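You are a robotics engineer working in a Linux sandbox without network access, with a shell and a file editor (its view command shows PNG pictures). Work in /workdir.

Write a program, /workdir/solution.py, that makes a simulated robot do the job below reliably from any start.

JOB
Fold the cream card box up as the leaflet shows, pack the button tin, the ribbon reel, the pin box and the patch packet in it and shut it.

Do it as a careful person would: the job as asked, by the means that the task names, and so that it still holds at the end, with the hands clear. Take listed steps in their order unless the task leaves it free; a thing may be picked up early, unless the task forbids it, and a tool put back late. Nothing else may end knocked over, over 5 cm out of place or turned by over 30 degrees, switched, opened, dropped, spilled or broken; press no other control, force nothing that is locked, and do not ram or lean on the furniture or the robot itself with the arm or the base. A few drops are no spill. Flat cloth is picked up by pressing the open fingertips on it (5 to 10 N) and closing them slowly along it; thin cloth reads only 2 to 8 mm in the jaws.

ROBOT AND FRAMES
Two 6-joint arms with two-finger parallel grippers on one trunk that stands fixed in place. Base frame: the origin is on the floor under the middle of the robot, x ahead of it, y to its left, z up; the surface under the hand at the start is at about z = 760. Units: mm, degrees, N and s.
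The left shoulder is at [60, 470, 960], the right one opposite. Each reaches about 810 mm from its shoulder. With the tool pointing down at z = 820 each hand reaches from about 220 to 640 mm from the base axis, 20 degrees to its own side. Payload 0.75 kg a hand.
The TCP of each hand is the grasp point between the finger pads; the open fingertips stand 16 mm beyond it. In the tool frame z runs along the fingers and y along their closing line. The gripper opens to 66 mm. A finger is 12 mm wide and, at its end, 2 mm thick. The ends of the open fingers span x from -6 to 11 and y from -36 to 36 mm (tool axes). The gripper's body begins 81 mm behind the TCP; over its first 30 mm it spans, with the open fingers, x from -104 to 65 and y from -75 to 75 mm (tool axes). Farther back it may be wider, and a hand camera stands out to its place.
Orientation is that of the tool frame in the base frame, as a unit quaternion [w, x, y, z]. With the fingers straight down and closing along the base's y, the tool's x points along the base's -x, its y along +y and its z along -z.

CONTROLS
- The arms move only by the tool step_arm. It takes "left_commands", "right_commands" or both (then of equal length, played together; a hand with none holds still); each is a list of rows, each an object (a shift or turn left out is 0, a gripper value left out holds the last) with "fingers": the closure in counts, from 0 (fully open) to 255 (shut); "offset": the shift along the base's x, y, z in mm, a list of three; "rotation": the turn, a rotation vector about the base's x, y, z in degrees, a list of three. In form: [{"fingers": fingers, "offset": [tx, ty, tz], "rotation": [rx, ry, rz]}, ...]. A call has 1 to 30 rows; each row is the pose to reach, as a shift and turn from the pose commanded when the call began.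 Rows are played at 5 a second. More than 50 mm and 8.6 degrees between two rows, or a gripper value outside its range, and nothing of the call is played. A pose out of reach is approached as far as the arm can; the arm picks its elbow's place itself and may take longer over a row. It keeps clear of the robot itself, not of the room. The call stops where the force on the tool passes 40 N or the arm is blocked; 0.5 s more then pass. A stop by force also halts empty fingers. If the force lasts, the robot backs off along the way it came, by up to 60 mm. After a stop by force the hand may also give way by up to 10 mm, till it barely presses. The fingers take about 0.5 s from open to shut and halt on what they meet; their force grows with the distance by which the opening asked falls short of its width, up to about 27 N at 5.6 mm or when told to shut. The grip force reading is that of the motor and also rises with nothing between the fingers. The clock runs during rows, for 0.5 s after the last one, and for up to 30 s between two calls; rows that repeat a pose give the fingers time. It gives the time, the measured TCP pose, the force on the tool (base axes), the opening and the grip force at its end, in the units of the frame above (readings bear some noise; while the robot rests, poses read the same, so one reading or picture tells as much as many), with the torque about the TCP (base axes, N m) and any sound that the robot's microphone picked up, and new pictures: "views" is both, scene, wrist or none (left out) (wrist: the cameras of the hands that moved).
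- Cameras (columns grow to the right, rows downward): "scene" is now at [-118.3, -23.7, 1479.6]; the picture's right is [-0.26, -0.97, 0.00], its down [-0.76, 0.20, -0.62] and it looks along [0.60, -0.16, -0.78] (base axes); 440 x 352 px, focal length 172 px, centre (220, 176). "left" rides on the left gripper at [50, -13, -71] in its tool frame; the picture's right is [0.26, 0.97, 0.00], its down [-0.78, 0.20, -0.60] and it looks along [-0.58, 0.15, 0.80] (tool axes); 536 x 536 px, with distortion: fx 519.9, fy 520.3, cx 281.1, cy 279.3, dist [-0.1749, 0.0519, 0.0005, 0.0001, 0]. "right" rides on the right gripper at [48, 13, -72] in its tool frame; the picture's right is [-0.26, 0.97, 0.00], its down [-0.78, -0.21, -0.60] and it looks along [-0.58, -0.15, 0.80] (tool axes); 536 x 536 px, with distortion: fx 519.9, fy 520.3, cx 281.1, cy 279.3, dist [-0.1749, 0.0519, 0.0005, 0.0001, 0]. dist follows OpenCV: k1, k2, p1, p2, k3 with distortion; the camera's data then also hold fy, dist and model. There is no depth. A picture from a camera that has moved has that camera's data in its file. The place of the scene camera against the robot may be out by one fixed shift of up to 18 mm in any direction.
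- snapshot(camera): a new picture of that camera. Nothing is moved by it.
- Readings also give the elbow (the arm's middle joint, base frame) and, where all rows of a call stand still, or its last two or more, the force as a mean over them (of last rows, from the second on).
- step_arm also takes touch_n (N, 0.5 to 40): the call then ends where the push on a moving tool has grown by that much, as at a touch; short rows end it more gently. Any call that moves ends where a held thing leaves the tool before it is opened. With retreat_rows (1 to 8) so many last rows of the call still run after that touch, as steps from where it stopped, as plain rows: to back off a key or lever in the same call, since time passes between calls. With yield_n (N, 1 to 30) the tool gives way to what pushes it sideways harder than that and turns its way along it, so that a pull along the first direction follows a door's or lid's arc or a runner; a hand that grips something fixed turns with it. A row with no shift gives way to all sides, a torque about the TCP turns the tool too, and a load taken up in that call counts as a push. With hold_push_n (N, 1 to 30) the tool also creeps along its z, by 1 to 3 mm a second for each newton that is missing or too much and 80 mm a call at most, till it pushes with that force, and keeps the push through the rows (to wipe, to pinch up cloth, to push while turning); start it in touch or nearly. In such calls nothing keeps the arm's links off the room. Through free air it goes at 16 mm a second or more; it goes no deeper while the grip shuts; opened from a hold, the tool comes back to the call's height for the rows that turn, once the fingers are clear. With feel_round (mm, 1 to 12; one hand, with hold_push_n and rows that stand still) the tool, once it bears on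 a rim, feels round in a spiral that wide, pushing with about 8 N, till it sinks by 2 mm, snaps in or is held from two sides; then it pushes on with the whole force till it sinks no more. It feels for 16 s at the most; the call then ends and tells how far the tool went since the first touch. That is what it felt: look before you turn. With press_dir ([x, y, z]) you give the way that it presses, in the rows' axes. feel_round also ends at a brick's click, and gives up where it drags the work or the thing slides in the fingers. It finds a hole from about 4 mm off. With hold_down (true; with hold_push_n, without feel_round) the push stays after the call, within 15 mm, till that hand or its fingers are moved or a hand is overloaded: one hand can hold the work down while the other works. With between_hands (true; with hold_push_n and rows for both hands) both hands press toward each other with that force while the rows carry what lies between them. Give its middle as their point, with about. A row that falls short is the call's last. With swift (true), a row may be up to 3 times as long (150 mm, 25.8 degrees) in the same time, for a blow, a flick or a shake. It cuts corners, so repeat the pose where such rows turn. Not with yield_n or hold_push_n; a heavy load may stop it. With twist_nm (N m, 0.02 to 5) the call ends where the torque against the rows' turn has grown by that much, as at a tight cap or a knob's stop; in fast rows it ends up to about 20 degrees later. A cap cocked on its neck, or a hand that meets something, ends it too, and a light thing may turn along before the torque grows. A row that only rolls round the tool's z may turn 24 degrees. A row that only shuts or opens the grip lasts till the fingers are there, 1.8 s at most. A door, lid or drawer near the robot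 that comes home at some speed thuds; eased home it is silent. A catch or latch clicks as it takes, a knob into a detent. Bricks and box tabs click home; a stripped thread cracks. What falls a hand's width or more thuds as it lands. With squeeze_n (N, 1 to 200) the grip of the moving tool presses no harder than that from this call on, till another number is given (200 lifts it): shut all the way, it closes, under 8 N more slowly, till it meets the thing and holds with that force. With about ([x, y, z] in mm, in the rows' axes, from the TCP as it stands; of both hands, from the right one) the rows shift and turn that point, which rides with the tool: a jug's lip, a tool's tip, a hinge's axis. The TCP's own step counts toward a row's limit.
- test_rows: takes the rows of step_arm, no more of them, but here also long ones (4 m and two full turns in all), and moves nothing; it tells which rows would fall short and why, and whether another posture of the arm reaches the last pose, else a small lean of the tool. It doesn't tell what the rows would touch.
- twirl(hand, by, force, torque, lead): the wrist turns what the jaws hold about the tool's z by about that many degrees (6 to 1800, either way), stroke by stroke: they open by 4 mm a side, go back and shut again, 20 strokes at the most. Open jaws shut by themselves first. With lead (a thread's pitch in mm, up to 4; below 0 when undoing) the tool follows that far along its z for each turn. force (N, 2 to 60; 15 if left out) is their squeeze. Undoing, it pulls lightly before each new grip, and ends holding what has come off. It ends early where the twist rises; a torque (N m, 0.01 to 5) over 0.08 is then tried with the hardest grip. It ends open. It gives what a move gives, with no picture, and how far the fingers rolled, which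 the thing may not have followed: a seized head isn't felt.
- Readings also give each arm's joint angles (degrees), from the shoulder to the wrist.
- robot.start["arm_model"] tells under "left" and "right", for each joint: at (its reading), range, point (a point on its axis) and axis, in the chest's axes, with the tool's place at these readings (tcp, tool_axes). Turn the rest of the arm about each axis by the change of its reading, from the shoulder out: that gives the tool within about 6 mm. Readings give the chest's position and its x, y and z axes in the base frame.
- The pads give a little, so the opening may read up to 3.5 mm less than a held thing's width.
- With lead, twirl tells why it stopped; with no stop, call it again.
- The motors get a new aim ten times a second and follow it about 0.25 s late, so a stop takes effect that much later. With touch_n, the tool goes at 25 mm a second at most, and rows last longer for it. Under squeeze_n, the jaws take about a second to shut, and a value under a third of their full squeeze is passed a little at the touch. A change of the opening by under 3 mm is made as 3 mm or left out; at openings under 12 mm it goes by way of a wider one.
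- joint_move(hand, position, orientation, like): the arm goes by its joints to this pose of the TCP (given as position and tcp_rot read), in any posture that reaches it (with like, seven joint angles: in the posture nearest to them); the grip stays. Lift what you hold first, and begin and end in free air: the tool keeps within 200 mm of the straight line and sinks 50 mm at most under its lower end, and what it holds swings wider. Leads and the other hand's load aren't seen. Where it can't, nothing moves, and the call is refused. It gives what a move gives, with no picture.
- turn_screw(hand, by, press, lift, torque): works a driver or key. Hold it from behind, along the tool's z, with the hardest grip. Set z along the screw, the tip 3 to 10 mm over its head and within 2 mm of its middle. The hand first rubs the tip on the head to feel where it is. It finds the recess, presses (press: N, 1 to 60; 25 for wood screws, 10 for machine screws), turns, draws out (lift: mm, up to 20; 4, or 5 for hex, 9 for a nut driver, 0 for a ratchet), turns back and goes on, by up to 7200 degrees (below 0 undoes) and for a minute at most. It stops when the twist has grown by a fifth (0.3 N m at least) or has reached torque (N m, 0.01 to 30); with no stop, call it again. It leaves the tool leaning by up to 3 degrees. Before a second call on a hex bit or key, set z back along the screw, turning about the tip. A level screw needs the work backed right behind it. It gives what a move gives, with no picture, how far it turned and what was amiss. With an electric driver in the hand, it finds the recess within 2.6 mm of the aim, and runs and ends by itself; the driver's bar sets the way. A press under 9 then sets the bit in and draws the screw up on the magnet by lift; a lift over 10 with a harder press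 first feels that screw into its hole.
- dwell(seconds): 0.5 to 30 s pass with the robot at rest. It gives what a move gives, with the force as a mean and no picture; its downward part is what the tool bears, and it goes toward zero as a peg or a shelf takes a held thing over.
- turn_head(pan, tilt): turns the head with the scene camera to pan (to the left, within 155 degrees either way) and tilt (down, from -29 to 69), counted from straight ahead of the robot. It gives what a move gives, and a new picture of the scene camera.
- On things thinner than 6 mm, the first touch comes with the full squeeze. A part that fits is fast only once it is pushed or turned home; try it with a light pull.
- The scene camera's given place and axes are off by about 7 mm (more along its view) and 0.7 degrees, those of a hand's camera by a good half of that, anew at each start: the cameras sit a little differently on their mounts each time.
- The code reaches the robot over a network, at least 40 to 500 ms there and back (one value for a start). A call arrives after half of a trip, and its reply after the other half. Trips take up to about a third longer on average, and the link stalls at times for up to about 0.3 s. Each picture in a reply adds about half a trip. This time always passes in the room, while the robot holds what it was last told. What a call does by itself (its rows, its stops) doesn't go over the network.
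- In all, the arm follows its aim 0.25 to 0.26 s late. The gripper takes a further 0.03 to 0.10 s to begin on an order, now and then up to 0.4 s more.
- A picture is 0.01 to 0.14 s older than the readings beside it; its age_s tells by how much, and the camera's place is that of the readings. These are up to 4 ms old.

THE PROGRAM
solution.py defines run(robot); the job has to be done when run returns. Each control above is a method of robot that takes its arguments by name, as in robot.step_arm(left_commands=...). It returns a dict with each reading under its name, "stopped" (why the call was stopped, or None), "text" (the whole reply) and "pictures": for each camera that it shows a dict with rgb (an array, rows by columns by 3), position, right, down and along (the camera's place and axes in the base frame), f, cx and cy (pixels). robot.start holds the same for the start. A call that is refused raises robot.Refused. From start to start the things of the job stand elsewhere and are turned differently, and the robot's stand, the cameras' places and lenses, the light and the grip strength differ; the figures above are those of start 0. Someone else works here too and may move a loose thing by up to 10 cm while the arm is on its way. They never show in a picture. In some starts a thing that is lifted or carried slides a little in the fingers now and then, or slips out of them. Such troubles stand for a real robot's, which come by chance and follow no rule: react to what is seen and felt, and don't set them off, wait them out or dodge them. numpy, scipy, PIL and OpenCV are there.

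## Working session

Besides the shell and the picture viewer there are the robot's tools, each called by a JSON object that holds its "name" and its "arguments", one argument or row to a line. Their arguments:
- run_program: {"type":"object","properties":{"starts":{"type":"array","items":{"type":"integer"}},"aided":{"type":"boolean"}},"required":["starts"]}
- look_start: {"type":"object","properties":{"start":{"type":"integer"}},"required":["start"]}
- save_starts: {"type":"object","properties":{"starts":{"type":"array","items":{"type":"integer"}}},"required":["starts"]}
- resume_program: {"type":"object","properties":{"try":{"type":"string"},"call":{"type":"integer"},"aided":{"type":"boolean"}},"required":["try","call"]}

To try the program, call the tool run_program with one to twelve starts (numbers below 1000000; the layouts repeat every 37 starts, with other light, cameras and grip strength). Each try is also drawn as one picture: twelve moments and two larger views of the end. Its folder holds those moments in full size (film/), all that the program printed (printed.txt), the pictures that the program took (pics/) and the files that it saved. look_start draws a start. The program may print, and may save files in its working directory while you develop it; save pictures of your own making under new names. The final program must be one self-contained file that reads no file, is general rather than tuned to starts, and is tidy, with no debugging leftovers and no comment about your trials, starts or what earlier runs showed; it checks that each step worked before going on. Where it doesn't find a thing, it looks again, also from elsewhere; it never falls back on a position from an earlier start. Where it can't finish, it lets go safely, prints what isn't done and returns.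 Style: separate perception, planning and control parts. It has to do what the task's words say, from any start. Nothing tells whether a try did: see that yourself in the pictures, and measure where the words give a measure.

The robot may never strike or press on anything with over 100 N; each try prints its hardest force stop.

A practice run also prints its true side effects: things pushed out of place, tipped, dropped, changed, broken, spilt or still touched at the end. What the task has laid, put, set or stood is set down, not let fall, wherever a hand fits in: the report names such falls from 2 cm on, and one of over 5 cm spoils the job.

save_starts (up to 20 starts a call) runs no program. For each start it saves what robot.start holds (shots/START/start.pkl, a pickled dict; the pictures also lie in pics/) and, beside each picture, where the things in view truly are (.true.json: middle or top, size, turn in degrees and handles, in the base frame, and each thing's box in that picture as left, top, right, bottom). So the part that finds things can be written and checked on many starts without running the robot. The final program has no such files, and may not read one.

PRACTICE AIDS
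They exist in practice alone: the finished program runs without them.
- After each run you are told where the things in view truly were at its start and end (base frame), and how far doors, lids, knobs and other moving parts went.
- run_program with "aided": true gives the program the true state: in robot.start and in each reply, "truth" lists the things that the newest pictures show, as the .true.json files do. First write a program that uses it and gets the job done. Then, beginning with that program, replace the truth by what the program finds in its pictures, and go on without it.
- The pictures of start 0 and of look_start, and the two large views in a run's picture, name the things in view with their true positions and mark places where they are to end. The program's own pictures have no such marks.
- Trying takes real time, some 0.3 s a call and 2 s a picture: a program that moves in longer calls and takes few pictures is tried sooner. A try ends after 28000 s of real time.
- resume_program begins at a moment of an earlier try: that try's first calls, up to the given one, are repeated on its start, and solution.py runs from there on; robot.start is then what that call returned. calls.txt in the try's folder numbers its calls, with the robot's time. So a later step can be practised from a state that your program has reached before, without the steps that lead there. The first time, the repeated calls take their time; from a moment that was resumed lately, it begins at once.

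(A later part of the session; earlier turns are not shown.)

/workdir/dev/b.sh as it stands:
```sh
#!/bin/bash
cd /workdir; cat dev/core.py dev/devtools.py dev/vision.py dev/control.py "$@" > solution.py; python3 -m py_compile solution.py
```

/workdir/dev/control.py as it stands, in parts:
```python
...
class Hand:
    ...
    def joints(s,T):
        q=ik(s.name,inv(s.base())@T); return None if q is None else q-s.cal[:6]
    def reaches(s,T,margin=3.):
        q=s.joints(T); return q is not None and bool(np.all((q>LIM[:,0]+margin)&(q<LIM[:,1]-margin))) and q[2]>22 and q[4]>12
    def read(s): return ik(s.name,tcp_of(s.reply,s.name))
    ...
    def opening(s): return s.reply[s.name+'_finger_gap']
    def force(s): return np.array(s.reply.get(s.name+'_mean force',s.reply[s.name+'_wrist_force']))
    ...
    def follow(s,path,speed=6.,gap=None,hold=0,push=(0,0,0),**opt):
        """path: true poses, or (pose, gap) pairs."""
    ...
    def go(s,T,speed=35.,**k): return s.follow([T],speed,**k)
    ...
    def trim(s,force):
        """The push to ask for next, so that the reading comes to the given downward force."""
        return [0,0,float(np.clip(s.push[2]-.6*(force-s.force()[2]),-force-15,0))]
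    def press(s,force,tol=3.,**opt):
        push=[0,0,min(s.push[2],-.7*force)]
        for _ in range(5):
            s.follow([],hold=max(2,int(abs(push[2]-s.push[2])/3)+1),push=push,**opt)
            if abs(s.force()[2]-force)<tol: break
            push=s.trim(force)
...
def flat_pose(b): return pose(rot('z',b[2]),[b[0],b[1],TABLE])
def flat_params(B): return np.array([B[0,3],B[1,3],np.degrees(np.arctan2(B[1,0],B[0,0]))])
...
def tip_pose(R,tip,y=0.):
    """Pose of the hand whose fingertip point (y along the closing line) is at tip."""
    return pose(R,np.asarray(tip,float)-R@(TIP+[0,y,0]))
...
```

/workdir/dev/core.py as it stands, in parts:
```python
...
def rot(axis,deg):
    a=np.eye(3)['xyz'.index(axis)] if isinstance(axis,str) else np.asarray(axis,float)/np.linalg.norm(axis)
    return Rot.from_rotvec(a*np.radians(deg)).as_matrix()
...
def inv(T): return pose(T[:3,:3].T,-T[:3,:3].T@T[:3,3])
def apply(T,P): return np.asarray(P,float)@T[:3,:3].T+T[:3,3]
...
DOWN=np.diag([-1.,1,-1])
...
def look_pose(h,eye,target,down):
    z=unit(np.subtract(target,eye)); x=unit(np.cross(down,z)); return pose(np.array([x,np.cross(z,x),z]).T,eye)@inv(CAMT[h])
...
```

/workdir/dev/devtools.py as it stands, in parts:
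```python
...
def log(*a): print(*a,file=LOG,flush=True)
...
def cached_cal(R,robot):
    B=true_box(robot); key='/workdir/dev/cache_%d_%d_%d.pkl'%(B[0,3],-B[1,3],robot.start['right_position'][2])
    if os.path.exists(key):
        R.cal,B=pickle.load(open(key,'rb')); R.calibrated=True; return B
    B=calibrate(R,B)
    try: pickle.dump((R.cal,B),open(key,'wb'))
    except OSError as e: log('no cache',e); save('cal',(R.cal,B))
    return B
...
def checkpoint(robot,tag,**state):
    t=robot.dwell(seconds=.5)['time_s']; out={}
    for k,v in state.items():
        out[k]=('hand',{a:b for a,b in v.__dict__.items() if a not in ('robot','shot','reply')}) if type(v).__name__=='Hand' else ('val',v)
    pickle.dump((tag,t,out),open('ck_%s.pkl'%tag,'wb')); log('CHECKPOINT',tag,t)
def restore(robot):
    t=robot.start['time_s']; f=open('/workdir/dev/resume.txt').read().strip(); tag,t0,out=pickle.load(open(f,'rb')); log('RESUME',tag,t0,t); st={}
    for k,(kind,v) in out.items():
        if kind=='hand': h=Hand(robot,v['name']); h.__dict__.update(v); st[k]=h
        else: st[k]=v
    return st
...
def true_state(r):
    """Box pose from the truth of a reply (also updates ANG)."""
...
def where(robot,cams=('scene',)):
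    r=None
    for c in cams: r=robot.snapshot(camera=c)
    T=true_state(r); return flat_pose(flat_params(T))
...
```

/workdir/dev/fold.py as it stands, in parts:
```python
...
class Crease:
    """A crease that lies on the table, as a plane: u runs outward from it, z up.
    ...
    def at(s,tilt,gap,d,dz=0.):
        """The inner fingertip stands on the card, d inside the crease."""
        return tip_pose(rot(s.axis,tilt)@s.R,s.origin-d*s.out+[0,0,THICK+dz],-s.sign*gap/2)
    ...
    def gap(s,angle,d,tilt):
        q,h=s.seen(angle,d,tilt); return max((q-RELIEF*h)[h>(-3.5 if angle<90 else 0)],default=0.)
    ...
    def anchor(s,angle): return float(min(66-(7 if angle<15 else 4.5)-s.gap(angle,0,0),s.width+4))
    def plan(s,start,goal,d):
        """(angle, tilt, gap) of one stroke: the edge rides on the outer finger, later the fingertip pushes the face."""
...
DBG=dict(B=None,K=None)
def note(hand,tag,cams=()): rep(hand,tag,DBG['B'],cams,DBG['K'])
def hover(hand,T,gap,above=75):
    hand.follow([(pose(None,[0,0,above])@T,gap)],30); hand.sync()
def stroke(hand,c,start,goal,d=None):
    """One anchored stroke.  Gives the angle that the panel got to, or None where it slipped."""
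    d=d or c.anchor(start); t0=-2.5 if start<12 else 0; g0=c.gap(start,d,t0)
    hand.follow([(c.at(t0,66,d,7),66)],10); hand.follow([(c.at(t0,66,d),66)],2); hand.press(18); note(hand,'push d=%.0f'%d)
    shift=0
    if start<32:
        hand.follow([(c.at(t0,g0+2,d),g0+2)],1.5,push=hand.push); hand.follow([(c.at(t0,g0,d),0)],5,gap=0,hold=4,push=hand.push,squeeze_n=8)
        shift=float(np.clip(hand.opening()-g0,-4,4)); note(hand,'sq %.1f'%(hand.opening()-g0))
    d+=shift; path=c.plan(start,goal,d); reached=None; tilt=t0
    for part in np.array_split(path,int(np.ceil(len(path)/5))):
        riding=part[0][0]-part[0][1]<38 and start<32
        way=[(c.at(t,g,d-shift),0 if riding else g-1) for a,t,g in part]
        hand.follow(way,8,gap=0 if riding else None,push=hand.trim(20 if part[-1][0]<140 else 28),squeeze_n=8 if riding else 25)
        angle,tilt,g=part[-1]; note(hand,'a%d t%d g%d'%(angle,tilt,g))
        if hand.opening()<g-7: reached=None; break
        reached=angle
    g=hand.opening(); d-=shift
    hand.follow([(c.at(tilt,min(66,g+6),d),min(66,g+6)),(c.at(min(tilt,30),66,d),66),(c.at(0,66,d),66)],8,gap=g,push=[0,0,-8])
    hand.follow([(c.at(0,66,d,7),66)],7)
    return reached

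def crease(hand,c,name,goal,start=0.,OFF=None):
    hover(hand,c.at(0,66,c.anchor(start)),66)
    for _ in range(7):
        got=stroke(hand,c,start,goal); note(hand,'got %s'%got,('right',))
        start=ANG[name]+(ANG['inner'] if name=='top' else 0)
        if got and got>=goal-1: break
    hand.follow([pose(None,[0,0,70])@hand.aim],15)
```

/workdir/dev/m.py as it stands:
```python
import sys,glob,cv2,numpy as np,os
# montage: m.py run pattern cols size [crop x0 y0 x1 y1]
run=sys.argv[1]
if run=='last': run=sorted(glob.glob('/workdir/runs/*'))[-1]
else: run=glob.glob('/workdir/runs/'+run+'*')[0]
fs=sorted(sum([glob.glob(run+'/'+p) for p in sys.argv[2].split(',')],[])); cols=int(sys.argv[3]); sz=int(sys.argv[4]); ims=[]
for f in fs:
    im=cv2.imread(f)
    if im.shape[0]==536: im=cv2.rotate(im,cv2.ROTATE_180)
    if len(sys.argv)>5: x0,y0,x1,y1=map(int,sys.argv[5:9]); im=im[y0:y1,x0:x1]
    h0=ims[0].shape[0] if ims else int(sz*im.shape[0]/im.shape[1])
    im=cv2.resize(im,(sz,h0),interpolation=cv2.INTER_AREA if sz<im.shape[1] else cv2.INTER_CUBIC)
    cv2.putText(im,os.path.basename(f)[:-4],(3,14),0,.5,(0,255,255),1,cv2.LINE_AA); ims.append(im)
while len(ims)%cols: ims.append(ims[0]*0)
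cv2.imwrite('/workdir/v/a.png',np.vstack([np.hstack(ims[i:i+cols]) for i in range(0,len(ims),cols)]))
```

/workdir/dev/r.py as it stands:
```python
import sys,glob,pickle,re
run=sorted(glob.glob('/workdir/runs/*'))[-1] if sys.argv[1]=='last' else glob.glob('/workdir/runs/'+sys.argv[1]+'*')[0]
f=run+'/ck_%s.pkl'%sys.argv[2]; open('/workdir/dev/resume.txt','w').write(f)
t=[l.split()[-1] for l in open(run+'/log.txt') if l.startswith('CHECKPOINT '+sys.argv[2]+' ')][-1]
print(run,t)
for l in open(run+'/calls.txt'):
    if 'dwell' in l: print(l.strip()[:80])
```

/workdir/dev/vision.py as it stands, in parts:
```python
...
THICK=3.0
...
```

{"name": "run_program", "arguments": {
  "starts": [19],
  "aided": true
}}

```text
start 19: the program ran to its end; ended at 173 s after 115 calls; force stops 0; side effects: none; picture: runs/024_start19/film.png
truly, at the start (base frame, mm): cream card box middle [395.0, -300.0, 761.0], turned 180.0 degrees; button tin middle [425.0, 136.0, 774.0], turned -106.0 degrees; cream card box inside top [395.0, -302.0, 763.0], turned 180.0 degrees; ribbon reel middle [319.0, 77.0, 774.0], turned -106.0 degrees; pin box middle [402.0, 53.0, 773.0], turned -106.0 degrees; patch packet middle [342.0, 160.0, 774.0], turned -106.0 degrees; cream card box left side middle [517.0, -300.0, 761.0], turned to -0.0 degrees (shut 90.0, open 0.0); cream card box front wall middle [395.0, -183.0, 761.0], turned to -0.0 degrees (shut 90.0, open 0.0); cream card box back wall middle [395.0, -418.0, 761.0], turned to -0.0 degrees (shut 90.0, open 0.0); cream card box left front ear middle [517.0, -183.0, 761.0], turned to -0.0 degrees (shut 90.0, open 0.0); cream card box wall top middle [395.0, -154.0, 761.0], turned to 0.0 degrees (shut 90.0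, open 0.0); cream card box left back ear middle [517.0, -417.0, 761.0], turned to 0.0 degrees (shut 90.0, open 0.0); cream card box right side middle [273.0, -300.0, 761.0], turned to 0.0 degrees (shut 90.0, open 0.0); leaflet middle [673.0, -370.0, 893.0], turned -97.0 degrees; cream card box inner wall middle [395.0, -126.0, 761.0], turned to 0.0 degrees (shut 90.0, open 0.0); wooden tray middle [372.0, 107.0, 766.0], turned -106.0 degrees
truly, at the end (base frame, mm): cream card box middle [373.0, -306.0, 762.0], turned -175.0 degrees; button tin middle [425.0, 136.0, 774.0], turned -106.0 degrees; cream card box inside top [374.0, -308.0, 763.0], turned -175.0 degrees; ribbon reel middle [319.0, 77.0, 774.0], turned -106.0 degrees; pin box middle [402.0, 53.0, 773.0], turned -106.0 degrees; patch packet middle [342.0, 160.0, 774.0], turned -106.0 degrees; cream card box left side middle [495.0, -295.0, 762.0], turned to -0.0 degrees (shut 90.0, open 0.0); cream card box inner wall middle [357.0, -132.0, 762.0], turned to 0.0 degrees (shut 90.0, open 0.0); cream card box wall top middle [360.0, -161.0, 762.0], turned to -0.0 degrees (shut 90.0, open 0.0); cream card box left back ear middle [506.0, -411.0, 762.0], turned to 0.4 degrees (shut 90.0, open 0.0); cream card box left front ear middle [484.0, -178.0, 762.0], turned to 0.1 degrees (shut 90.0, open 0.0); leaflet middle [673.0, -370.0, 893.0], turned -97.0 degrees; cream card box front wall middle [362.0, -189.0, 762.0], turned to 0.0 degrees (shut 90.0, open 0.0); cream card box right front ear middle [256.0, -199.0, 785.0], turned to -0.0 degrees (shut 90.0, open 0.0); wooden tray middle [372.0, 107.0, 766.0], turned -106.0 degrees; cream card box back wall middle [384.0, -423.0, 762.0], turned to -0.0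 degrees (shut 90.0, open 0.0)
truly, parts that move: cream card box left side turns from 90 (shut) to 0 (open) degrees: -0 at the start, -0 to 0.5 on the way, -0 at the end; cream card box front wall turns from 90 (shut) to 0 (open) degrees: -0 at the start, -0 to 0.1 on the way, 0 at the end; cream card box back wall turns from 90 (shut) to 0 (open) degrees: -0 at the start, -0 to 0.1 on the way, -0 at the end; cream card box left front ear turns from 90 (shut) to 0 (open) degrees: -0 at the start, -0 to 0.1 on the way, 0.1 at the end; cream card box wall top turns from 90 (shut) to 0 (open) degrees: 0 at the start, 0 to 0 on the way, -0 at the end; cream card box left back ear turns from 90 (shut) to 0 (open) degrees: 0 at the start, 0 to 0.4 on the way, 0.4 at the end; cream card box right side turns from 90 (shut) to 0 (open) degrees: 0 at the start, 0 to 128.4 on the way, 65.9 at the end; cream card box inner wall turns from 90 (shut) to 0 (open) degrees: 0 at the start, 0 to 0 on the way, 0 at the end
```

```bash
cd /workdir; cat $(ls -d runs/* | tail -1)/log.txt
```

```text
--- side-
sync 0.8999999999999995 [ 0.8  2.  -0.2]
push d=8 [-89.3 -0.1 1.6] [-154.9 -0.2 -1.3] F [2.9 1.3 17.7] g65.7/0.0 (-4.9 3.4 0.3|-0.0 0.1 0.5) 
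sq -2.2 [-91.9 -0.0 1.7] [-148.4 -0.5 -0.6] F [-3.2 1.3 16.6] g56.5/6.2 (-6.4 3.5 0.2|0.1 0.0 0.7) 
a25 t22 g56 [-91.8 0.1 2.0] [-142.6 -0.3 23.3] F [-4.6 -1.9 16.7] g55.1/6.7 (-6.5 3.5 0.1|0.1 -0.0 0.7) side-=28.3
a45 t40 g55 [-92.1 0.3 2.7] [-131.9 -0.1 37.6] F [-4.3 -2.0 19.8] g52.9/5.0 (-6.5 3.5 0.1|0.1 -0.1 0.7) side-=48.8
got 45.0 [-90.1 -1.0 8.5] [-156.0 -1.2 8.7] F [0.9 0.5 -2.9] g65.9/0.2 (-4.4 3.4 0.4|-0.0 -0.3 0.6) side-=19.7
push d=15 [-81.3 -0.3 1.3] [-147.2 -0.5 1.2] F [-0.7 0.4 15.5] g65.9/0.1 (-4.3 3.4 0.0|0.2 -0.2 0.7) side-=19.7
sq -1.6 [-83.4 -1.1 1.5] [-143.3 -1.6 1.4] F [-0.5 0.4 14.0] g59.9/6.5 (-5.3 3.2 0.0|0.2 -0.2 0.7) side-=19.7
a39 t15 g57 [-83.5 -0.7 1.9] [-138.7 -1.2 17.6] F [-3.4 -2.2 17.3] g57.4/9.2 (-5.3 3.2 0.0|0.2 -0.2 0.7) side-=40.3
a59 t31 g54 [-84.5 -0.7 2.4] [-129.6 -1.1 30.4] F [-4.8 -2.2 19.2] g53.1/7.1 (-5.3 3.2 0.1|0.2 -0.1 0.7) side-=60.4
a74 t43 g51 [-85.0 -0.7 2.6] [-120.4 -0.9 37.2] F [-4.2 -3.0 21.2] g49.5/5.7 (-5.2 3.2 0.1|0.2 -0.1 0.8) side-=75.1
got 74.7 [-84.0 -1.2 8.0] [-149.9 -1.1 8.5] F [0.6 1.2 -2.9] g65.9/0.1 (-3.3 3.4 0.4|-0.0 -0.1 0.7) side-=36.3
push d=23 [-72.3 -0.0 1.5] [-138.0 -0.2 1.2] F [0.8 0.2 19.3] g65.7/0.0 (-3.3 3.4 0.1|0.1 -0.0 0.7) side-=36.3
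a61 t15 g55 [-74.1 -0.2 1.9] [-126.6 -0.6 16.5] F [-1.5 -0.9 15.2] g54.5/0.1 (-4.3 3.3 0.2|0.1 -0.2 0.7) side-=61.1
a86 t31 g46 [-74.7 -0.3 2.1] [-114.0 -0.4 26.0] F [-3.1 -0.9 21.1] g46.1/0.1 (-4.2 3.3 0.2|0.1 -0.1 0.7) side-=84.6
a111 t45 g34 [-79.2 -0.4 2.4] [-101.4 -0.4 25.3] F [-6.4 -2.0 22.8] g31.9/0.0 (-4.2 3.2 0.1|0.1 -0.1 0.7) side-=108.3
a135 t45 g17 [-80.4 -0.8 2.3] [-90.6 -0.7 13.0] F [-8.5 -2.8 22.4] g14.8/0.1 (-5.5 3.0 0.1|0.1 -0.2 0.8) side-=128.4
got 135.0 [-75.9 -2.6 7.7] [-141.8 -2.4 8.0] F [0.9 0.1 -2.6] g65.9/0.0 (2.4 4.2 0.3|-0.0 -0.2 0.9) side-=65.9
up [-73.9 -0.3 79.9] [-139.8 -0.5 79.5] F [-1.0 0.5 -2.7] g65.9/0.1 (2.4 4.2 0.4|-0.0 -0.2 0.9) side-=65.9
--- side+
push d=8 [154.2 -1.0 -1.9] [88.4 -1.1 1.1] F [1.5 0.2 16.6] g65.9/0.0 (-4.9 3.4 0.4|-0.0 0.0 0.5) 
sq -1.6 [146.8 -1.2 -1.4] [89.8 -1.3 1.0] F [5.2 1.2 14.2] g57.1/9.0 (-5.2 3.3 0.4|-0.0 0.1 0.4) side+=0.5
a25 t22 g56 [115.3 -2.6 10.6] [99.0 -2.7 4.3] F [0.3 1.1 0.5] g17.5/0.1 (-6.4 3.2 0.4|-0.0 -0.0 -0.1) 
got None [152.6 -0.8 8.4] [86.9 -0.9 8.9] F [0.3 0.3 -2.8] g65.7/0.0 (-13.2 2.4 0.4|-0.0 -0.0 1.6) 
push d=8 [154.7 -0.2 -2.1] [89.4 0.0 0.7] F [4.0 1.8 16.4] g65.3/0.0 (-13.4 2.1 0.5|0.0 0.1 1.8) 
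sq -9.6 [139.4 -0.3 -1.8] [90.4 -0.3 0.8] F [-0.4 0.1 16.8] g49.1/9.3 (-12.4 2.1 0.5|-0.0 0.3 1.6) 
a25 t23 g54 [120.5 -1.2 13.5] [92.7 -1.4 2.1] F [1.2 0.8 2.7] g30.1/0.0 (-12.7 2.0 0.3|0.1 -0.0 1.0) 
got None [153.3 -0.6 7.4] [87.4 -0.7 7.8] F [-0.1 -0.7 -2.2] g65.9/0.0 (-19.1 2.7 0.2|0.1 -0.1 1.2) 
push d=8 [155.2 -0.3 -1.7] [89.8 -0.1 1.2] F [2.4 0.8 15.4] g65.5/0.1 (-19.1 2.7 0.5|-0.0 0.3 1.2) 
sq -15.3 [134.1 -0.3 -1.8] [90.8 -0.2 0.8] F [-4.7 -2.8 20.8] g43.4/5.2 (-18.3 2.4 0.5|-0.0 0.3 1.2) 
a25 t23 g54 [120.0 -0.0 12.4] [94.5 -0.0 2.1] F [0.9 1.8 2.3] g27.5/0.0 (-15.4 2.5 0.5|0.0 0.1 1.1) 
got None [153.2 -0.6 7.9] [87.3 -0.6 8.3] F [-0.7 0.5 -2.0] g65.9/0.0 (-21.2 2.0 0.4|-0.0 -0.0 1.8) 
push d=8 [154.3 0.2 -1.7] [89.0 0.4 1.1] F [3.0 0.4 17.2] g65.3/0.1 (-21.3 1.9 0.5|-0.0 0.3 1.8) 
sq -15.1 [134.1 0.1 -1.8] [90.6 0.1 0.8] F [-5.1 -2.0 21.4] g43.6/4.5 (-20.1 1.8 0.5|-0.0 0.3 1.8) 
a25 t23 g54 [117.4 0.4 10.5] [97.1 0.4 2.2] F [1.9 0.4 -0.1] g22.0/0.0 (-16.1 2.3 0.4|-0.0 0.2 1.6) 
got None [153.4 -0.5 7.4] [87.7 -0.6 7.7] F [-0.2 0.5 -1.9] g65.7/0.1 (-24.5 0.8 0.2|0.1 -0.1 2.6) 
push d=8 [156.3 0.2 -1.5] [91.1 0.2 1.1] F [7.0 2.3 16.1] g65.2/0.0 (-24.5 0.8 0.5|-0.0 0.3 2.6) 
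sq -18.0 [132.5 -0.0 -1.7] [91.9 0.1 0.9] F [-7.4 -1.8 21.1] g40.7/4.9 (-24.3 0.5 0.5|-0.0 0.3 2.6) 
a25 t23 g54 [116.2 0.4 9.5] [98.2 0.4 2.3] F [-0.6 1.5 7.5] g19.4/0.1 (-19.1 1.2 0.5|-0.0 0.3 2.4) 
got None [153.7 -0.7 8.6] [87.8 -0.5 8.8] F [0.6 -0.1 -0.8] g65.9/0.1 (-27.5 -0.2 0.3|0.1 0.2 3.3) 
push d=8 [155.5 0.1 -1.9] [89.6 0.5 0.9] F [1.3 0.2 18.6] g65.9/0.2 (-27.2 -0.1 0.5|-0.0 0.3 3.3) 
sq -19.3 [132.0 0.6 -1.6] [92.6 0.7 0.8] F [-6.3 -1.6 21.1] g39.4/4.5 (-24.7 0.0 0.5|-0.0 0.3 3.4) 
a25 t23 g54 [110.5 -0.6 6.2] [100.9 -0.6 2.3] F [1.7 3.1 0.3] g10.3/0.1 (-19.1 0.4 0.5|-0.0 0.3 3.1) 
got None [153.2 -0.6 7.3] [87.5 -0.3 7.5] F [-0.3 -0.2 -2.4] g65.7/0.0 (-29.0 -0.9 0.5|-0.0 0.1 4.4) 
push d=8 [156.4 1.8 -1.3] [91.3 1.9 1.2] F [7.0 2.2 15.4] g65.2/0.1 (-29.0 -0.9 0.5|-0.0 0.3 4.4) 
sq -14.1 [135.5 1.4 -1.7] [91.0 1.5 0.9] F [-6.2 -2.3 19.8] g44.6/3.7 (-29.6 -1.2 0.5|-0.0 0.3 4.3) 
a25 t23 g54 [116.0 1.0 9.4] [97.2 1.1 1.8] F [-0.3 1.5 5.4] g20.2/0.0 (-24.1 -1.0 0.5|-0.0 0.3 4.2) 
got None [153.9 -0.2 6.6] [87.8 -0.1 7.0] F [0.3 -0.7 -1.7] g66.1/0.0 (-33.8 -3.0 0.5|0.0 0.0 5.4) 
up [154.5 -0.3 79.0] [88.4 0.1 79.1] F [-1.0 0.2 -2.9] g66.1/0.0 (-33.8 -3.0 0.5|0.0 0.0 5.4) 
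CHECKPOINT sides 173.3
```

```bash
cd /workdir; cat > dev/e11.py <<'E'
def run(robot):
    st=restore(robot); R,L,OFF=st['R'],st['L'],st['OFF']; name='side+'; DBG['K']=[name]
    mom=lambda c:log('     moment %.2f'%(np.array(R.reply['right_moment'])@c.axis))
    for t0 in (-2.5,-5):
        DBG['B']=B=OFF@where(robot); c=Crease(B,name); d=8; log('---',t0)
        L.go(look_pose('left',apply(B,[150,170,70]),apply(B,[135,0,5]),[0,0,1])) if L.reaches(look_pose('left',apply(B,[150,170,70]),apply(B,[135,0,5]),[0,0,1])) else log('no left')
        hover(R,c.at(t0,66,d),66); R.follow([(c.at(t0,66,d,7),66)],10); mom(c); R.follow([(c.at(t0,66,d),66)],2); R.press(18); note(R,'push'); mom(c)
        R.follow([(c.at(t0,61,d),61)],1.5,push=R.push); R.follow([(c.at(t0,58,d),0)],5,gap=0,hold=4,push=R.push,squeeze_n=8); note(R,'sq',('right',)); mom(c)
        for t in (-2,0,2,5,9,14):
            R.follow([(c.at(t,57,d),0)],8,gap=0,push=R.trim(20),squeeze_n=8); note(R,'t%d'%t); mom(c)
            if R.opening()<48: break
        g=R.opening(); R.follow([(c.at(t,66,d),66),(c.at(0,66,d),66)],4,gap=g,push=[0,0,-8]); R.follow([(c.at(0,66,d,70),66)],12); note(R,'up',('right',))
E
python3 dev/r.py last sides; dev/b.sh dev/fold.py dev/e11.py
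```

```text
/workdir/runs/024_start19 173.3
115 173.3 s dwell
```

{"name": "resume_program", "arguments": {
  "try": "024_start19",
  "call": 115,
  "aided": true
}}

```text
start 19: the program ran to its end; ended at 207 s after 29 calls; force stops 0; side effects: none; picture: runs/025_start19/film.png
truly, at the start (base frame, mm): cream card box middle [395.0, -300.0, 761.0], turned 180.0 degrees; button tin middle [425.0, 136.0, 774.0], turned -106.0 degrees; cream card box inside top [395.0, -302.0, 763.0], turned 180.0 degrees; ribbon reel middle [319.0, 77.0, 774.0], turned -106.0 degrees; pin box middle [402.0, 53.0, 773.0], turned -106.0 degrees; patch packet middle [342.0, 160.0, 774.0], turned -106.0 degrees; cream card box left side middle [517.0, -300.0, 761.0], turned to -0.0 degrees (shut 90.0, open 0.0); cream card box front wall middle [395.0, -183.0, 761.0], turned to -0.0 degrees (shut 90.0, open 0.0); cream card box back wall middle [395.0, -418.0, 761.0], turned to -0.0 degrees (shut 90.0, open 0.0); cream card box left front ear middle [517.0, -183.0, 761.0], turned to -0.0 degrees (shut 90.0, open 0.0); cream card box wall top middle [395.0, -154.0, 761.0], turned to 0.0 degrees (shut 90.0, open 0.0); cream card box left back ear middle [517.0, -417.0, 761.0], turned to 0.0 degrees (shut 90.0, open 0.0); cream card box right side middle [273.0, -300.0, 761.0], turned to 0.0 degrees (shut 90.0, open 0.0); leaflet middle [673.0, -370.0, 893.0], turned -97.0 degrees; cream card box inner wall middle [395.0, -126.0, 761.0], turned to 0.0 degrees (shut 90.0, open 0.0); wooden tray middle [372.0, 107.0, 766.0], turned -106.0 degrees
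truly, at the end (base frame, mm): cream card box middle [350.0, -310.0, 762.0], turned -175.0 degrees; button tin middle [425.0, 136.0, 774.0], turned -106.0 degrees; cream card box inside top [350.0, -312.0, 763.0], turned -175.0 degrees; ribbon reel middle [319.0, 77.0, 774.0], turned -106.0 degrees; pin box middle [402.0, 53.0, 773.0], turned -106.0 degrees; patch packet middle [342.0, 160.0, 774.0], turned -106.0 degrees; cream card box left side middle [471.0, -299.0, 762.0], turned to 0.0 degrees (shut 90.0, open 0.0); cream card box inner wall middle [333.0, -136.0, 762.0], turned to 0.1 degrees (shut 90.0, open 0.0); cream card box wall top middle [336.0, -165.0, 762.0], turned to 0.0 degrees (shut 90.0, open 0.0); cream card box left front ear middle [460.0, -182.0, 762.0], turned to 0.2 degrees (shut 90.0, open 0.0); cream card box left back ear middle [482.0, -415.0, 762.0], turned to 0.4 degrees (shut 90.0, open 0.0); cream card box front wall middle [339.0, -193.0, 762.0], turned to 0.0 degrees (shut 90.0, open 0.0); wooden tray middle [372.0, 107.0, 766.0], turned -106.0 degrees; leaflet middle [673.0, -370.0, 893.0], turned -97.0 degrees; cream card box back wall middle [360.0, -427.0, 761.0], turned to -0.0 degrees (shut 90.0, open 0.0); cream card box right side middle [243.0, -320.0, 785.0], turned to 64.8 degrees (shut 90.0, open 0.0)
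truly, parts that move: cream card box left side turns from 90 (shut) to 0 (open) degrees: -0 at the start, -0 to 16.2 on the way, 0 at the end; cream card box front wall turns from 90 (shut) to 0 (open) degrees: -0 at the start, -0 to 0.1 on the way, 0 at the end; cream card box back wall turns from 90 (shut) to 0 (open) degrees: -0 at the start, -0 to 0.1 on the way, -0 at the end; cream card box left front ear turns from 90 (shut) to 0 (open) degrees: -0 at the start, -0 to 0.3 on the way, 0.2 at the end; cream card box wall top turns from 90 (shut) to 0 (open) degrees: 0 at the start, 0 to 0 on the way, 0 at the end; cream card box left back ear turns from 90 (shut) to 0 (open) degrees: 0 at the start, 0 to 0.4 on the way, 0.4 at the end; cream card box right side turns from 90 (shut) to 0 (open) degrees: 0 at the start, 0 to 128.4 on the way, 64.8 at the end; cream card box inner wall turns from 90 (shut) to 0 (open) degrees: 0 at the start, 0 to 0.1 on the way, 0.1 at the end
```

```bash
cd /workdir; cat $(ls -d runs/* | tail -1)/log.txt; python3 dev/m.py last 'd*sq_right.jpg' 2 536
```

```text
RESUME sides 173.3 173.3
--- -2.5
no left
     moment -0.05
push [154.2 1.4 -1.9] [88.6 1.6 1.0] F [2.0 -0.4 15.5] g65.7/0.2 (-4.4 3.7 -0.0|0.1 0.1 0.5) 
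     moment -0.38
sq [145.9 1.1 -1.2] [90.4 1.3 1.1] F [4.2 -0.1 15.2] g55.6/5.1 (-5.7 3.0 0.0|0.1 -0.0 0.6) side+=0.5
     moment -0.52
t-2 [145.8 1.1 -0.8] [90.3 1.4 1.1] F [4.8 1.0 8.1] g55.6/4.9 (-6.0 3.0 -0.1|0.2 -0.0 0.6) side+=0.8
     moment -0.39
t0 [142.9 0.7 1.1] [90.5 0.9 1.0] F [5.4 1.3 9.3] g52.4/4.9 (-8.8 2.3 0.0|0.1 0.0 0.7) side+=2.9
     moment -0.34
t2 [142.1 0.4 3.1] [90.2 0.7 1.2] F [6.8 1.9 8.9] g52.0/9.4 (-9.0 2.3 0.0|0.1 -0.0 0.6) side+=4.9
     moment -0.37
t5 [142.3 0.5 5.8] [90.5 0.6 1.4] F [6.6 2.4 11.9] g52.0/8.9 (-9.1 2.3 -0.0|0.1 0.1 0.6) side+=7.9
     moment -0.48
t9 [141.3 0.2 9.3] [90.0 0.5 1.6] F [8.5 4.0 12.9] g51.8/8.8 (-9.4 2.3 0.0|0.1 -0.0 0.6) side+=11.8
     moment -0.46
t14 [139.3 -0.2 13.5] [89.6 0.1 1.7] F [7.2 2.9 16.0] g51.1/6.6 (-10.6 2.2 0.0|0.1 -0.0 0.5) side+=16.2
     moment -0.59
up [154.0 0.1 72.2] [88.5 0.1 72.4] F [0.2 -1.0 -1.6] g65.5/0.0 (-13.7 1.5 0.4|0.0 0.0 0.8) 
--- -5
no left
     moment -0.10
push [154.5 -0.6 -1.9] [90.0 -0.3 3.5] F [-2.3 -0.7 19.1] g64.8/0.1 (-4.4 3.6 0.4|0.0 0.0 0.5) 
     moment 0.52
sq [146.1 -1.3 -1.7] [99.0 -1.4 1.5] F [7.7 2.3 8.2] g47.2/3.5 (-6.8 2.6 0.3|0.0 0.0 0.7) side+=0.6
     moment 0.31
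t-2 [138.3 -2.1 0.1] [98.3 -2.0 1.5] F [6.0 0.9 6.6] g40.1/5.7 (-13.5 2.2 0.1|0.1 0.2 0.6) side+=1.6
     moment -0.29
up [154.0 0.1 72.1] [88.3 0.1 71.8] F [-0.6 -0.8 -2.3] g65.7/0.0 (-19.1 3.9 0.3|0.0 -0.0 0.1) 
```

View /workdir/v/a.png

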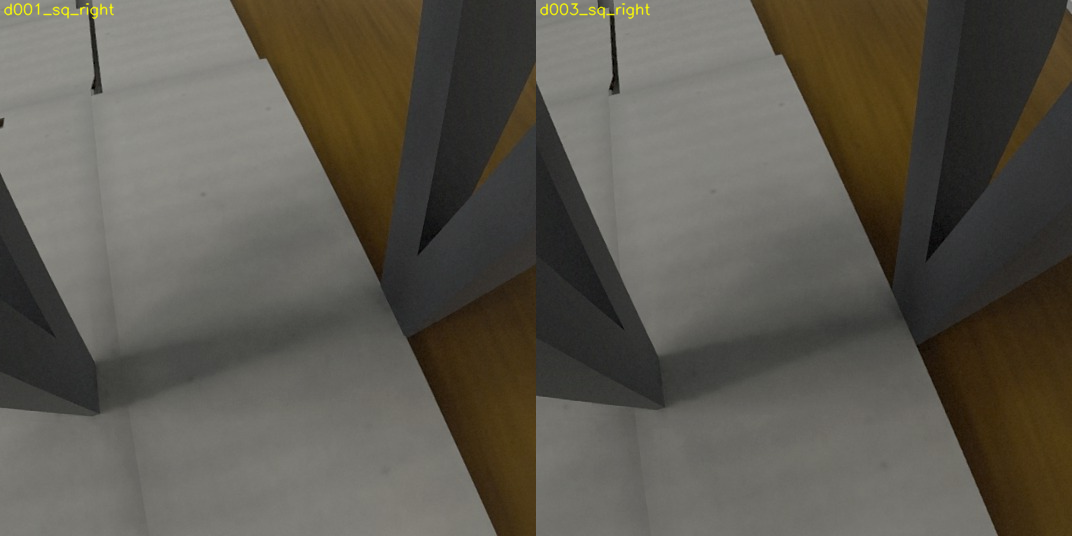

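```bash
cd /workdir; python3 - <<'E'
s=open('dev/fold.py').read()
a=s.index('def stroke'); b=s.index('def crease(')
s=s[:a]+'''def stroke(hand,c,start,goal,d=None):
    """One anchored stroke.  Gives the angle that the panel got to, or None where it slipped."""
    d=d or c.anchor(start); t0=-2.8 if start<12 else 0; g0=c.gap(start,d,t0)
    hand.follow([(c.at(t0,66,d,7),66)],10); hand.follow([(c.at(t0,66,d),66)],2); hand.press(22); note(hand,'push d=%.0f'%d)
    shift=0; tilt=t0; inward=-4*c.out
    if start<32:
        hand.follow([(c.at(t0,g0+2,d),g0+2)],1.5,push=hand.push); hand.follow([(c.at(t0,g0,d),0)],5,gap=0,hold=4,push=hand.push,squeeze_n=9)
        shift=float(np.clip(hand.opening()-g0,-4,4)); note(hand,'sq %.1f'%(hand.opening()-g0))
    if start<12:
        hand.follow([(c.at(t,g0+shift,d),0) for t in (-2,-1,.5,2)],8,push=hand.trim(24)+inward); note(hand,'t2')
    path=c.plan(start+(5 if start<12 else 0),goal,d+shift) if start>=12 else c.plan(start,goal,d+shift); reached=None
    for part in np.array_split(path,int(np.ceil(len(path)/5))):
        riding=part[0][0]-part[0][1]<38 and start<32
        way=[(c.at(t,g,d),0 if riding else g-1) for a,t,g in part]
        hand.follow(way,6 if riding else 8,gap=0 if riding else None,push=hand.trim(23 if part[-1][0]<140 else 28)+riding*inward,squeeze_n=9 if riding else 25)
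        angle,tilt,g=part[-1]; note(hand,'a%d t%d g%d'%(angle,tilt,g))
        if hand.opening()<g-7: reached=None; break
        reached=angle
    g=hand.opening()
    hand.follow([(c.at(tilt,min(66,g+6),d),min(66,g+6))],2,gap=g,push=[0,0,-14])
    hand.follow([(c.at(min(tilt,25),66,d),66),(c.at(0,66,d),66)],5,push=[0,0,-10])
    hand.follow([(c.at(0,66,d,7),66)],7)
    return reached
def astride(B,anchor,azimuth,tilt,gap,flip,dz=0.):
    """One fingertip stands on the card at anchor; the other lies gap away toward the azimuth, raised by the tilt."""
    R=B[:3,:3]@rot('z',azimuth)@rot('y',-tilt)@rot('z',90 if flip else -90)@DOWN
    return tip_pose(R,apply(B,[*anchor,THICK+dz]),gap/2 if flip else -gap/2),gap
def fold_ear(hand,B,sx,sy):
    az=lambda a:np.degrees(np.arctan2(sy*np.sin(np.radians(a)),sx*np.cos(np.radians(a))))
    way=[(10,66),(30,66),(50,66),(70,63),(90,54),(105,42),(118,25),(122,4)]
    def path(flip,dz=0): return [astride(B,(68*sx,55*sy),az(a),6 if g>30 else 12,g,flip,dz) for a,g in way]
    def cost(flip):
        Q=[hand.joints(T) for T,_ in path(flip)]
        return 1e9 if any(q is None for q in Q) or np.abs(np.diff(Q,axis=0)).max()>90 else np.abs(np.array(Q)[:,5]).max()
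    flip=min((False,True),key=cost); P=path(flip); log('flip',flip,cost(False),cost(True))
    hover(hand,*P[0]); hand.follow(path(flip,7)[:1],10); hand.follow(P[:1],2); hand.press(18); note(hand,'push')
    for k in (1,3,5,7):
        hand.follow(P[k:k+2],7,push=hand.trim(20),squeeze_n=12); note(hand,'e%d'%k,('left',) if k in (3,7) else ())
    hand.follow([P[6],P[4]],5,push=[0,0,-12]); hand.follow([path(flip,75)[4]],12)
'''+s[b:]
s=s.replace("path=c.plan(start+(5 if start<12 else 0),goal,d+shift) if start>=12 else c.plan(start,goal,d+shift)","path=c.plan(start,goal,d+shift)")
s=s.replace("def crease(hand,c,name,goal,start=0.,OFF=None):\n    hover(hand,c.at(0,66,c.anchor(start)),66)\n    for _ in range(7):\n","def crease(hand,make,name,goal,OFF,start=0.):\n    for it in range(7):\n        DBG['B']=B=OFF@where(hand.robot,('scene',)); c=make(B)\n        if it==0: hover(hand,c.at(0,66,c.anchor(start)),66)\n")
open('dev/fold.py','w').write(s)
s=open('dev/control.py').read()
s=s.replace("return [0,0,float(np.clip(s.push[2]-.6*(force-s.force()[2]),-force-15,0))]","return np.array([0,0,float(np.clip(s.push[2]-.6*(force-s.force()[2]),-force-15,0))])")
open('dev/control.py','w').write(s)
E
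cat > dev/e10.py <<'E'
def run(robot):
    R=Hand(robot,'right'); L=Hand(robot,'left')
    B=cached_cal(R,robot); OFF=B@inv(flat_pose(flat_params(true_state(robot.start))))
    L.go(look_pose('left',apply(B,[-90,330,130]),apply(B,[-10,50,20]),[0,0,1]))
    for name in ('side+','side-'):
        DBG['K']=[name]; log('---',name)
        crease(R,lambda B:Crease(B,name),name,135,OFF); note(R,'up',('left',))
    checkpoint(robot,'sides',R=R,L=L,OFF=OFF)
    for sx,sy,name,side in ((1,1,'fear+','side+'),(-1,1,'fear-','side-')):
        DBG['K']=[name,side]; DBG['B']=B=OFF@where(robot,('scene',)); log('---',name)
        fold_ear(R,B,sx,sy); note(R,'up',('left',))
    checkpoint(robot,'ears',R=R,L=L,OFF=OFF)
E
dev/b.sh dev/fold.py dev/e10.py
```

```text
(no output)
```

{"name": "run_program", "arguments": {
  "starts": [19],
  "aided": true
}}

```text
start 19: the program ran to its end; ended at 391 s after 252 calls; force stops 0; side effects: none; picture: runs/026_start19/film.png
truly, at the start (base frame, mm): cream card box middle [395.0, -300.0, 761.0], turned 180.0 degrees; button tin middle [425.0, 136.0, 774.0], turned -106.0 degrees; cream card box inside top [395.0, -302.0, 763.0], turned 180.0 degrees; ribbon reel middle [319.0, 77.0, 774.0], turned -106.0 degrees; pin box middle [402.0, 53.0, 773.0], turned -106.0 degrees; patch packet middle [342.0, 160.0, 774.0], turned -106.0 degrees; cream card box left side middle [517.0, -300.0, 761.0], turned to -0.0 degrees (shut 90.0, open 0.0); cream card box front wall middle [395.0, -183.0, 761.0], turned to -0.0 degrees (shut 90.0, open 0.0); cream card box back wall middle [395.0, -418.0, 761.0], turned to -0.0 degrees (shut 90.0, open 0.0); cream card box left front ear middle [517.0, -183.0, 761.0],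 turned to -0.0 degrees (shut 90.0, open 0.0); cream card box wall top middle [395.0, -154.0, 761.0], turned to 0.0 degrees (shut 90.0, open 0.0); cream card box left back ear middle [517.0, -417.0, 761.0], turned to 0.0 degrees (shut 90.0, open 0.0); cream card box right side middle [273.0, -300.0, 761.0], turned to 0.0 degrees (shut 90.0, open 0.0); leaflet middle [673.0, -370.0, 893.0], turned -97.0 degrees; cream card box inner wall middle [395.0, -126.0, 761.0], turned to 0.0 degrees (shut 90.0, open 0.0); wooden tray middle [372.0, 107.0, 766.0], turned -106.0 degrees
truly, at the end (base frame, mm): cream card box middle [296.0, -324.0, 762.0], turned -177.0 degrees; button tin middle [425.0, 136.0, 774.0], turned -106.0 degrees; cream card box inside top [296.0, -326.0, 763.0], turned -177.0 degrees; ribbon reel middle [319.0, 77.0, 774.0], turned -106.0 degrees; pin box middle [402.0, 53.0, 773.0], turned -106.0 degrees; patch packet middle [342.0, 160.0, 774.0], turned -106.0 degrees; cream card box inner wall middle [286.0, -150.0, 762.0], turned to -0.0 degrees (shut 90.0, open 0.0); cream card box wall top middle [288.0, -178.0, 762.0], turned to -0.0 degrees (shut 90.0, open 0.0); wooden tray middle [372.0, 107.0, 766.0], turned -106.0 degrees; cream card box left front ear middle [407.0, -200.0, 775.0], turned to -0.0 degrees (shut 90.0, open 0.0); cream card box front wall middle [289.0, -207.0, 762.0], turned to 0.1 degrees (shut 90.0, open 0.0); cream card box right side middle [174.0, -331.0, 762.0], turned to 0.0 degrees (shut 90.0, open 0.0); cream card box left side middle [414.0, -317.0, 775.0], turned to 31.8 degrees (shut 90.0, open 0.0); cream card box back wall middle [303.0, -441.0, 762.0], turned to 0.0 degrees (shut 90.0, open 0.0); cream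 card box left back ear middle [420.0, -434.0, 775.0], turned to 0.0 degrees (shut 90.0, open 0.0); handwritten list middle [644.0, 127.0, 760.0], its own corners [[517.0, 141.0, 760.0], [588.0, 12.0, 760.0], [772.0, 112.0, 760.0], [701.0, 242.0, 760.0]], 100% lying open
truly, parts that move: cream card box left side turns from 90 (shut) to 0 (open) degrees: -0 at the start, -0 to 59.4 on the way, 31.8 at the end; cream card box front wall turns from 90 (shut) to 0 (open) degrees: -0 at the start, -0 to 0.2 on the way, 0.1 at the end; cream card box back wall turns from 90 (shut) to 0 (open) degrees: -0 at the start, -0 to -0 on the way, 0 at the end; cream card box left front ear turns from 90 (shut) to 0 (open) degrees: -0 at the start, -0 to -0 on the way, -0 at the end; cream card box wall top turns from 90 (shut) to 0 (open) degrees: 0 at the start, 0 to 0 on the way, -0 at the end; cream card box left back ear turns from 90 (shut) to 0 (open) degrees: 0 at the start, 0 to 0 on the way, 0 at the end; cream card box right side turns from 90 (shut) to 0 (open) degrees: 0 at the start, 0 to 0 on the way, 0 at the end; cream card box inner wall turns from 90 (shut) to 0 (open) degrees: 0 at the start, 0 to 0 on the way, -0 at the end
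```

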